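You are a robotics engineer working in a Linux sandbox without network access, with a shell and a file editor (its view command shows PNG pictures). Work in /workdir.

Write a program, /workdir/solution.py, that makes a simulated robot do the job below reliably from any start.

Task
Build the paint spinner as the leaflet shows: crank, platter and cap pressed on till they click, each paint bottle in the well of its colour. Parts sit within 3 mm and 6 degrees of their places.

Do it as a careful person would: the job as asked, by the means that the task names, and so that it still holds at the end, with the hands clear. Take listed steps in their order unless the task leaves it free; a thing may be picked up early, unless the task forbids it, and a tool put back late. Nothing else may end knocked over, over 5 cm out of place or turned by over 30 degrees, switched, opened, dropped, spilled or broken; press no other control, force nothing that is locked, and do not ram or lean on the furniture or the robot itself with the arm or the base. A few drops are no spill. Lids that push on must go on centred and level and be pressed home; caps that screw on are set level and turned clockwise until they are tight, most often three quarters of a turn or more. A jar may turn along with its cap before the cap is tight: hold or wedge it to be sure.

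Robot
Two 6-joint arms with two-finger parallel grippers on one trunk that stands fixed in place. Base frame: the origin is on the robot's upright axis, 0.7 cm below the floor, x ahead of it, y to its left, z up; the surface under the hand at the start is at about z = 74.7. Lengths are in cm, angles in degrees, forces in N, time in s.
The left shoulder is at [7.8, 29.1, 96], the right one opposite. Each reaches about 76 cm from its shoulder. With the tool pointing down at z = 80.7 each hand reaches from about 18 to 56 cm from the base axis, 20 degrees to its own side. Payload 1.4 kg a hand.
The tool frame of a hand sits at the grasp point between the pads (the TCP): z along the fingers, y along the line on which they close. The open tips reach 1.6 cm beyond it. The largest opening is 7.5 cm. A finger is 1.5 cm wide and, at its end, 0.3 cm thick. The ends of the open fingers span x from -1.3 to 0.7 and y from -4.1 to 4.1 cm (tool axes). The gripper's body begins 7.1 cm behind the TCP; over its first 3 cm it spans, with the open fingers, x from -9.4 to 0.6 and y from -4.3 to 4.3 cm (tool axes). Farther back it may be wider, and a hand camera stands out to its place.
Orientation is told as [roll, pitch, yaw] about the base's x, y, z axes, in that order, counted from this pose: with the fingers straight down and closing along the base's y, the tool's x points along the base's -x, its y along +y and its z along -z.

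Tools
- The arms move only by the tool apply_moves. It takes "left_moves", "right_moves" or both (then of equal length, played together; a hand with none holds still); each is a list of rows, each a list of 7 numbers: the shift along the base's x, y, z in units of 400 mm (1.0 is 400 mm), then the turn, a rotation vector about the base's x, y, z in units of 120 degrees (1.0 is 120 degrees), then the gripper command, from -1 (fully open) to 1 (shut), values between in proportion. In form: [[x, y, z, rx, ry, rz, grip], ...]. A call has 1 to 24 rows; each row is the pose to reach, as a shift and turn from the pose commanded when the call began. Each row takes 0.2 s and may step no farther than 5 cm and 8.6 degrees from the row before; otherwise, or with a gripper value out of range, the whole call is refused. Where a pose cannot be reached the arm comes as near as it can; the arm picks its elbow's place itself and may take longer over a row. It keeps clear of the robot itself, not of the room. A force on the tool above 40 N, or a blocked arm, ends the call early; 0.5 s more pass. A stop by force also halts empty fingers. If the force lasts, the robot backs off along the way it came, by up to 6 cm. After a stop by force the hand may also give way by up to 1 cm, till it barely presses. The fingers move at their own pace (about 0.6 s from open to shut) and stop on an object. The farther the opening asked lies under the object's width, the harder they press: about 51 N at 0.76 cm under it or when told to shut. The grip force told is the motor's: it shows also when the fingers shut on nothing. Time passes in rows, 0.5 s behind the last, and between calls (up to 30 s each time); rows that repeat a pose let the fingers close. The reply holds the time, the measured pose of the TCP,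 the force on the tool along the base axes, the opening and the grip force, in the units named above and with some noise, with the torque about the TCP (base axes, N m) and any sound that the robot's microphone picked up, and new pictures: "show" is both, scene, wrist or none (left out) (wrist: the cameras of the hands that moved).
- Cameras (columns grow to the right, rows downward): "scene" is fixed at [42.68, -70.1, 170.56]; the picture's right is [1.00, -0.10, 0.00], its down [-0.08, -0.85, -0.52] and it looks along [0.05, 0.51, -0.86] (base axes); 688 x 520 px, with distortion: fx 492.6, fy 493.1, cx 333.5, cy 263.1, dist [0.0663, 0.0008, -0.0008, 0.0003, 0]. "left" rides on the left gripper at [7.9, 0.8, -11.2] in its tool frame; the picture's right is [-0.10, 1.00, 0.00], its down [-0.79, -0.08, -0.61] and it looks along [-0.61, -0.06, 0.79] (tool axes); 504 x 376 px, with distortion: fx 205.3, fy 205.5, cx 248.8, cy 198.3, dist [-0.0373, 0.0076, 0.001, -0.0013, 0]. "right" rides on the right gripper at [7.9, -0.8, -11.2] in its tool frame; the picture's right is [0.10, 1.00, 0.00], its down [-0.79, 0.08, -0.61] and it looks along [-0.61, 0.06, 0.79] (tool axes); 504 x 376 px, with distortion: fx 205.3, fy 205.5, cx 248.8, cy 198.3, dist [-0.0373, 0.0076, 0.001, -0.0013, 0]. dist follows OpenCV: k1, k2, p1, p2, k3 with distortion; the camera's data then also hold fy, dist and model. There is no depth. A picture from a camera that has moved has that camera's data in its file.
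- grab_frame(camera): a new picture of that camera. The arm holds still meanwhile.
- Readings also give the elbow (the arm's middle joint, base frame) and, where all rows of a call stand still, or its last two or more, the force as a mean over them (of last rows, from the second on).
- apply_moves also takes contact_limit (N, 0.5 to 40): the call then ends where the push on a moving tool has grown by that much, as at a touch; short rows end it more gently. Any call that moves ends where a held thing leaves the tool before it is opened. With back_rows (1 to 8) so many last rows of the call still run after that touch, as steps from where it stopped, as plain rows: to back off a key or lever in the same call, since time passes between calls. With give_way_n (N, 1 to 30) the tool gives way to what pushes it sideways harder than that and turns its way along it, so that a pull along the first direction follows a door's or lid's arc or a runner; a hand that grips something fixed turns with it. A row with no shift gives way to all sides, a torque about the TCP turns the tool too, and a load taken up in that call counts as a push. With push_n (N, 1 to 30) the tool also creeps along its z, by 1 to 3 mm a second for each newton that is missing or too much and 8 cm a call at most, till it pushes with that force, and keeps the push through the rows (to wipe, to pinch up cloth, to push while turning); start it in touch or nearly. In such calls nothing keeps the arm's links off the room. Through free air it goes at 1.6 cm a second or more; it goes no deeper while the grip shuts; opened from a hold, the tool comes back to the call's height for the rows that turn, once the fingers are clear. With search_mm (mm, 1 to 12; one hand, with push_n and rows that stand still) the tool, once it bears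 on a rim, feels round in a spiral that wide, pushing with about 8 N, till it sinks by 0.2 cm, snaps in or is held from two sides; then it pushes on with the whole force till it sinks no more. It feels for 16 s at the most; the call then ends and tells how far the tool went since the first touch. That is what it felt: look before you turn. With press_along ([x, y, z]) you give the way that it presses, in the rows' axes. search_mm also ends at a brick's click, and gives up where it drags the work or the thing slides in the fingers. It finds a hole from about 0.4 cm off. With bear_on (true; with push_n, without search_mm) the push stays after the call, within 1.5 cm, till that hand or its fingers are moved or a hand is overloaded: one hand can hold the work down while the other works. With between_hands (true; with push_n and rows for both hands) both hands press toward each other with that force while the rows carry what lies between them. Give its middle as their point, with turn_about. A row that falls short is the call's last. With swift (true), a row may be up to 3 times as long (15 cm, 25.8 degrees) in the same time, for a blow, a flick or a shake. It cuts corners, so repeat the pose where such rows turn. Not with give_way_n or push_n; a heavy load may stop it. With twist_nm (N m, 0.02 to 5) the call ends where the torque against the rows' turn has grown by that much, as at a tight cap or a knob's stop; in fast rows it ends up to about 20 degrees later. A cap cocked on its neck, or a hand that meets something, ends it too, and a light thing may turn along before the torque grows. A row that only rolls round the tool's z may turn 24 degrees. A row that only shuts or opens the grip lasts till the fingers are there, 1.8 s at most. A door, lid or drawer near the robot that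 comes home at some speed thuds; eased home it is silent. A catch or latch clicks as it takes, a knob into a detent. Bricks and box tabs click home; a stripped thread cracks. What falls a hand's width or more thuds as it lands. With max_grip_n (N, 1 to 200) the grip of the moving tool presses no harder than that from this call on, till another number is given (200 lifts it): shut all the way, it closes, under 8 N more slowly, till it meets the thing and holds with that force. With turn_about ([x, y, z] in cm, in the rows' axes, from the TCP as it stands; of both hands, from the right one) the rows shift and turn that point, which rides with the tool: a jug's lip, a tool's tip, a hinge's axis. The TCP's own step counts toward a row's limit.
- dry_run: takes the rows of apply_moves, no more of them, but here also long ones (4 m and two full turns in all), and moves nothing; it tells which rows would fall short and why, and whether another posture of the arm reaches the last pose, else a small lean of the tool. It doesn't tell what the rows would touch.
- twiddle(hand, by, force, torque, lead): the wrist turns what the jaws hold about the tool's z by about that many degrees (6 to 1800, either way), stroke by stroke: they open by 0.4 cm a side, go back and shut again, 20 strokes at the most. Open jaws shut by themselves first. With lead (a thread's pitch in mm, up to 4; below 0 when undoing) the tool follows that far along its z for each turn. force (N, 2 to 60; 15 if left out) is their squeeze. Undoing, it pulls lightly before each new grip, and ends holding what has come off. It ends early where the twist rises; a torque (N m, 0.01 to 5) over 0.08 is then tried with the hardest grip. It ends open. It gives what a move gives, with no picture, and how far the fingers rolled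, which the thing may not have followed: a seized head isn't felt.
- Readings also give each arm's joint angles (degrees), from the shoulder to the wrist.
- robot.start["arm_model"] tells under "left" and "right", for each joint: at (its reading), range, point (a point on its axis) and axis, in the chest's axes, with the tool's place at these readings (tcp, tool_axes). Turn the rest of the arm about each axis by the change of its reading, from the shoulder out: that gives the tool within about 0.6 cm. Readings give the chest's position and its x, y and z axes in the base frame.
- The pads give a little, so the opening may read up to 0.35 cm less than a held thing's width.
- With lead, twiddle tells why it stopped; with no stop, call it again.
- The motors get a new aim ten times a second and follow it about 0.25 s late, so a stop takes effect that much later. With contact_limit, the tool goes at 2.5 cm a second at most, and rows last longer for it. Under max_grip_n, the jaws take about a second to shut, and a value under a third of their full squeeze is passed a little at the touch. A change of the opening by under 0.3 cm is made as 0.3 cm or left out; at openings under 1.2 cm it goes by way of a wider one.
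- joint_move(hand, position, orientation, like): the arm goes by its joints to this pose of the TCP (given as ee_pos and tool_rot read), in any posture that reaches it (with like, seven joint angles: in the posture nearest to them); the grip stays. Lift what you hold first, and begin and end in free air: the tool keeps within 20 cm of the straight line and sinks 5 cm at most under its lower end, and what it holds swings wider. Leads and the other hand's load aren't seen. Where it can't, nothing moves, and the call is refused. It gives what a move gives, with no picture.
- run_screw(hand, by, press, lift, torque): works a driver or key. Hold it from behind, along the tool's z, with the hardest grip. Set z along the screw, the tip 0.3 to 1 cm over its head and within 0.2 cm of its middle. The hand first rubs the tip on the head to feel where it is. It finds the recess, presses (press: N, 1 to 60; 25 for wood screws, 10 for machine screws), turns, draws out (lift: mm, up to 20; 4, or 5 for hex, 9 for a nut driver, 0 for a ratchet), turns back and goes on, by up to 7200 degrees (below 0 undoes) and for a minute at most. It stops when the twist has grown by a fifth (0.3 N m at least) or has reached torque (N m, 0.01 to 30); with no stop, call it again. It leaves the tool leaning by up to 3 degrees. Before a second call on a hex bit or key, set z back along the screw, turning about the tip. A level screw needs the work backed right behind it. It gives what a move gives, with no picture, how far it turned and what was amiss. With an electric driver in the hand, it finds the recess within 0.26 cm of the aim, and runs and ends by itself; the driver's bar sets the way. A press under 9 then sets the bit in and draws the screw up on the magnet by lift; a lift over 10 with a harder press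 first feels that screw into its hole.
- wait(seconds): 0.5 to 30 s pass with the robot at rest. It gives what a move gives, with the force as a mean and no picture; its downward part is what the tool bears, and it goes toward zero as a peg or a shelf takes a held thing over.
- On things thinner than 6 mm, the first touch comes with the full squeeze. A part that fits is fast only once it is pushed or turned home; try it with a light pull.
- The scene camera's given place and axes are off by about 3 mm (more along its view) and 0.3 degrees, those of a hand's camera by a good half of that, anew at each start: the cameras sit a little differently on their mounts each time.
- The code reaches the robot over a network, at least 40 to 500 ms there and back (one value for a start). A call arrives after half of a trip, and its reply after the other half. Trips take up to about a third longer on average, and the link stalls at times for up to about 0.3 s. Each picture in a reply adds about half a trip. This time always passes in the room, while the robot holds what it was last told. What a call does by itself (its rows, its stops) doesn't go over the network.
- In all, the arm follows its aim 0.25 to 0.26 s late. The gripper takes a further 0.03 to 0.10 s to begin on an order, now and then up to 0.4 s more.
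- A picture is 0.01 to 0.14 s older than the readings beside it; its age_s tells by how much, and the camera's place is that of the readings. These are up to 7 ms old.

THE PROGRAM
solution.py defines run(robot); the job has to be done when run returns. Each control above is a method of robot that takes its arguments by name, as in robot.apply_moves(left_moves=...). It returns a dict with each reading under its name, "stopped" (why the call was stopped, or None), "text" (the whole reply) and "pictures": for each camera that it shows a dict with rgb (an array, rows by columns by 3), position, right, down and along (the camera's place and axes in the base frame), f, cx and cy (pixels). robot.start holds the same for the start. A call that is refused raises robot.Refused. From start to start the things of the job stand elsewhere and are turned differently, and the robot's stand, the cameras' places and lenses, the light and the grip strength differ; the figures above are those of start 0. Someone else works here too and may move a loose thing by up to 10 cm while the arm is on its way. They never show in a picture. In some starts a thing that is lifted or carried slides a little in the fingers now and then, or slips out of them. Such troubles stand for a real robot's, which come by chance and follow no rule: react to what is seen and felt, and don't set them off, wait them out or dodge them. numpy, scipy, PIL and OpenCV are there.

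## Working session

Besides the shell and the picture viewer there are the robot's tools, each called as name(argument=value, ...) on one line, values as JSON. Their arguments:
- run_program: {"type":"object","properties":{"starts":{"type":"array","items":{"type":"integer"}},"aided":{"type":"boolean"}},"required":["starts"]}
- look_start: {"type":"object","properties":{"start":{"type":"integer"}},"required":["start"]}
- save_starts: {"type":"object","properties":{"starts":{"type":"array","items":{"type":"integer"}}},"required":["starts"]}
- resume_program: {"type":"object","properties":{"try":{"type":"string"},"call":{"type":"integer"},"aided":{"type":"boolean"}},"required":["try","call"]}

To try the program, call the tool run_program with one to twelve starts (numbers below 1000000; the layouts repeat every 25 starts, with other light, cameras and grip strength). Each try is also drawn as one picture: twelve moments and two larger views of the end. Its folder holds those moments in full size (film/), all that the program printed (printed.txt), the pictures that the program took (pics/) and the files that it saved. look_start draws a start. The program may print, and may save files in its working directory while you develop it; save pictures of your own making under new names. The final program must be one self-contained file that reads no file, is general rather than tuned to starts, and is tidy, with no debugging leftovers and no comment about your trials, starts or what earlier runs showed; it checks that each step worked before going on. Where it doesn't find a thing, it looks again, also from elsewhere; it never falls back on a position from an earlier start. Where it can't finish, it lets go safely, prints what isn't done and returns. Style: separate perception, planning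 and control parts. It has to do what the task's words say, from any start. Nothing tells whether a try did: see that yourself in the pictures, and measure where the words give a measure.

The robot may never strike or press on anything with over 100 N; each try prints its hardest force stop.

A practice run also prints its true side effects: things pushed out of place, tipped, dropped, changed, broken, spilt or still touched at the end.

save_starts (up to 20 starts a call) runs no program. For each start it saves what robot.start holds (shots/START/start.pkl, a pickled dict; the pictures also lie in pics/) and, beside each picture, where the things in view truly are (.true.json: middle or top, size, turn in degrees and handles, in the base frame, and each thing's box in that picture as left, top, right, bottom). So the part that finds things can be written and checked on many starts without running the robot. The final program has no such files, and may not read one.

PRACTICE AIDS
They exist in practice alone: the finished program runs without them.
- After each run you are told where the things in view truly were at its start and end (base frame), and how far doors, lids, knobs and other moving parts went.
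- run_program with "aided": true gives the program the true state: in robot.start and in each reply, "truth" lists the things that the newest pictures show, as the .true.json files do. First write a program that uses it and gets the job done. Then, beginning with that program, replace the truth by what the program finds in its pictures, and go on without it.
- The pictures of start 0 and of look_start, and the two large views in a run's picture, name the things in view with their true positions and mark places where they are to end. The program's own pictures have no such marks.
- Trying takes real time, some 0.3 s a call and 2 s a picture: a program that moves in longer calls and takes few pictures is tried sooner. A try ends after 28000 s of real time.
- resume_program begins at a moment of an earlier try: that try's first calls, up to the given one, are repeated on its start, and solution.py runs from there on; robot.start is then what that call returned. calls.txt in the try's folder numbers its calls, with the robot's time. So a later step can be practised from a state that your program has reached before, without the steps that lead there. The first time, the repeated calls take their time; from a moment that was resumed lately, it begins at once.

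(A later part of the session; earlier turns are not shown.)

View /workdir/view/v.png

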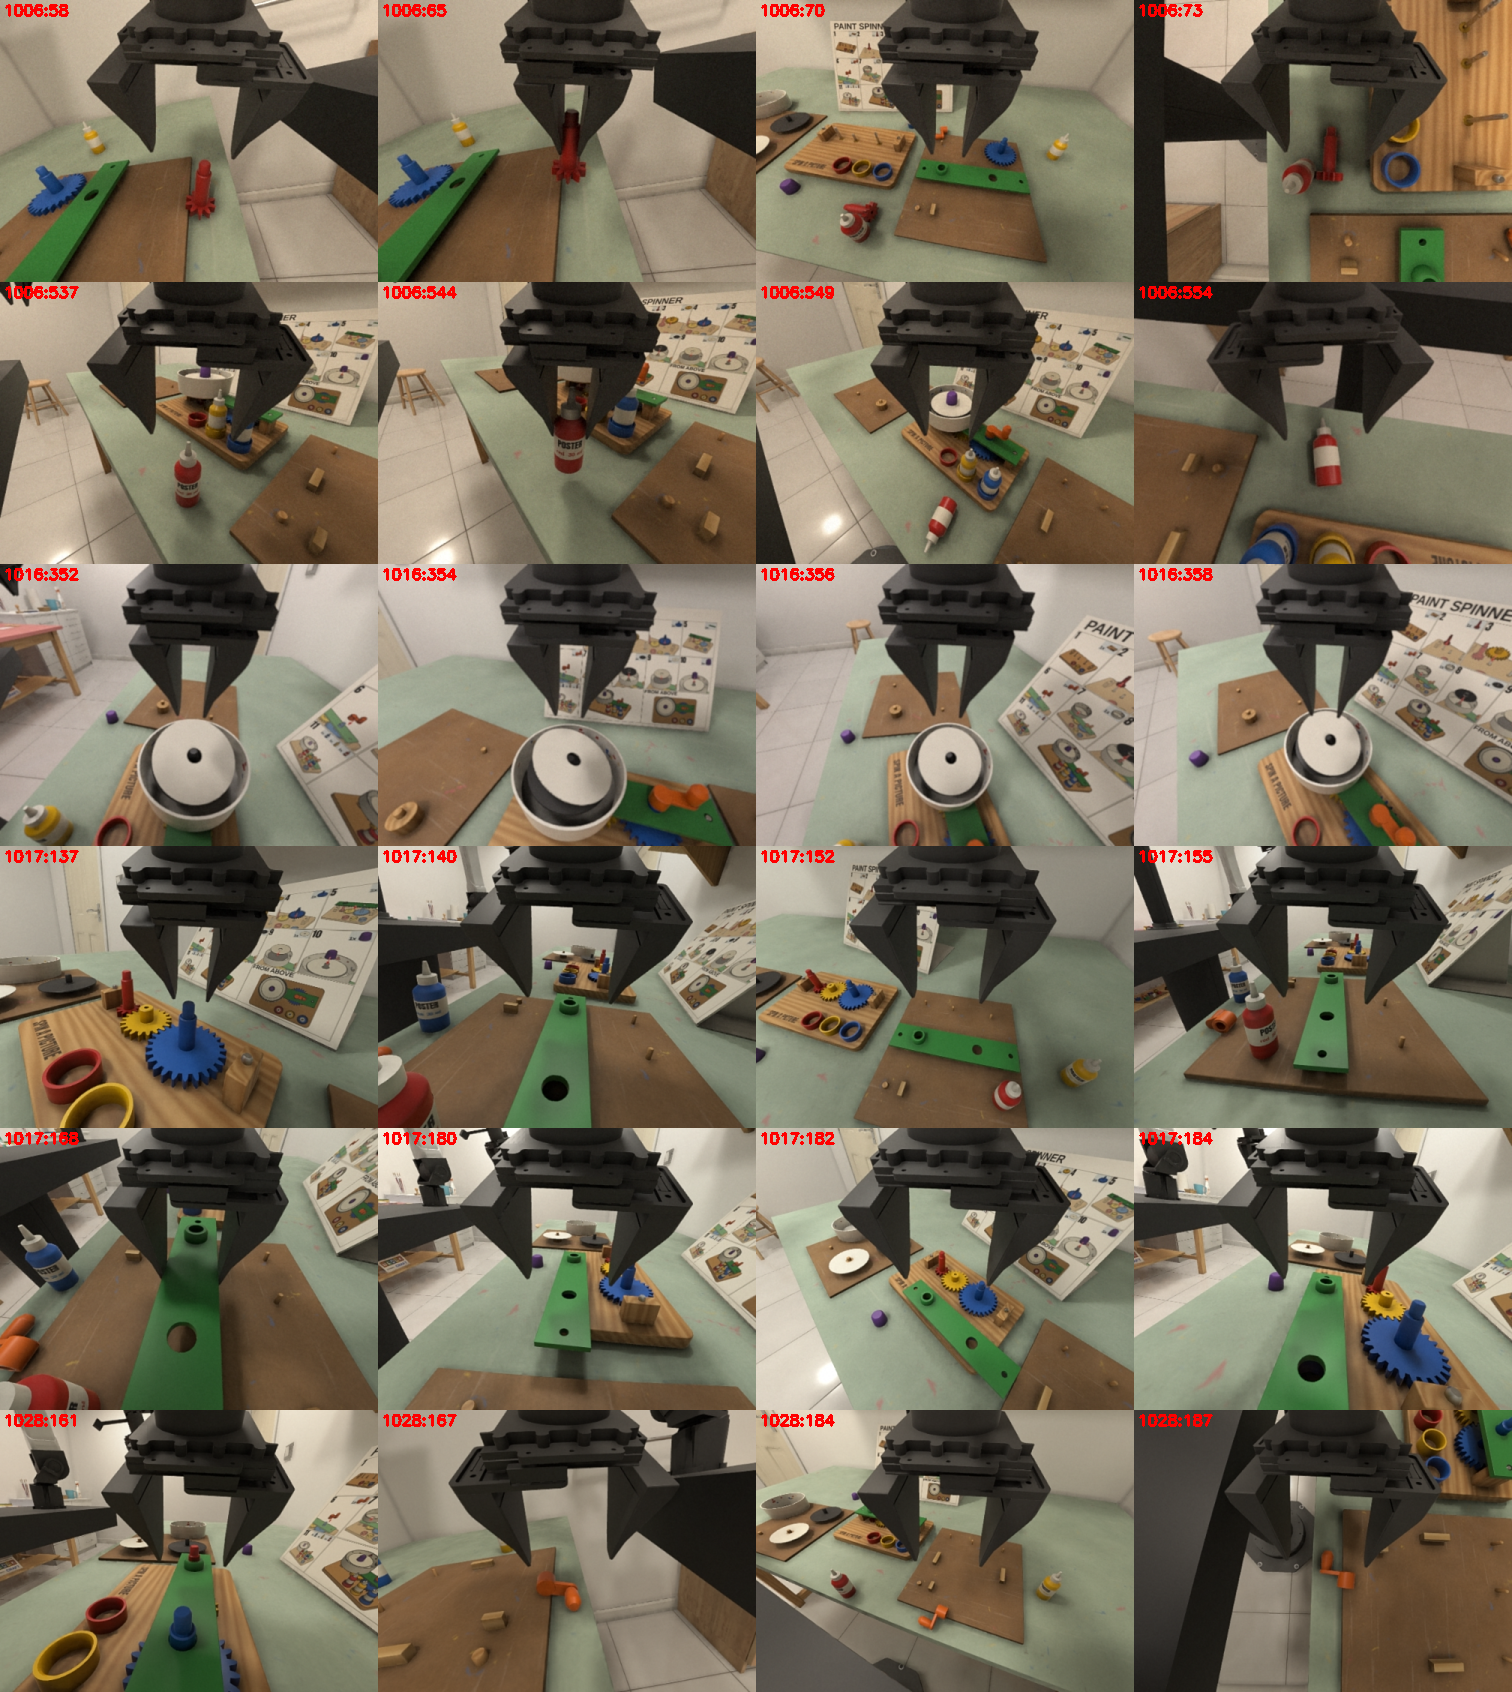

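```bash
cd /workdir && md5sum solution.py runs/058_start1005/solution.py runs/060_start1028/solution.py && grep -c -i -E "#DEV|#FINAL|truth|pickle|open\(" solution.py; grep -n "^import\|^from\|print(" solution.py
```

```text
dd1b6a4ed9247169cafda649a545d3a8  solution.py
dd1b6a4ed9247169cafda649a545d3a8  runs/058_start1005/solution.py
dd1b6a4ed9247169cafda649a545d3a8  runs/060_start1028/solution.py
0
2:import contextlib
3:import itertools
4:import math
6:import cv2
7:import numpy as np
8:from scipy.optimize import least_squares
9:from scipy.spatial.transform import Rotation
2223:            print(f"Stopped: {trouble}.")
2225:    print(f"Not done: {', '.join(missing)}." if missing else "The paint spinner is built.")
```

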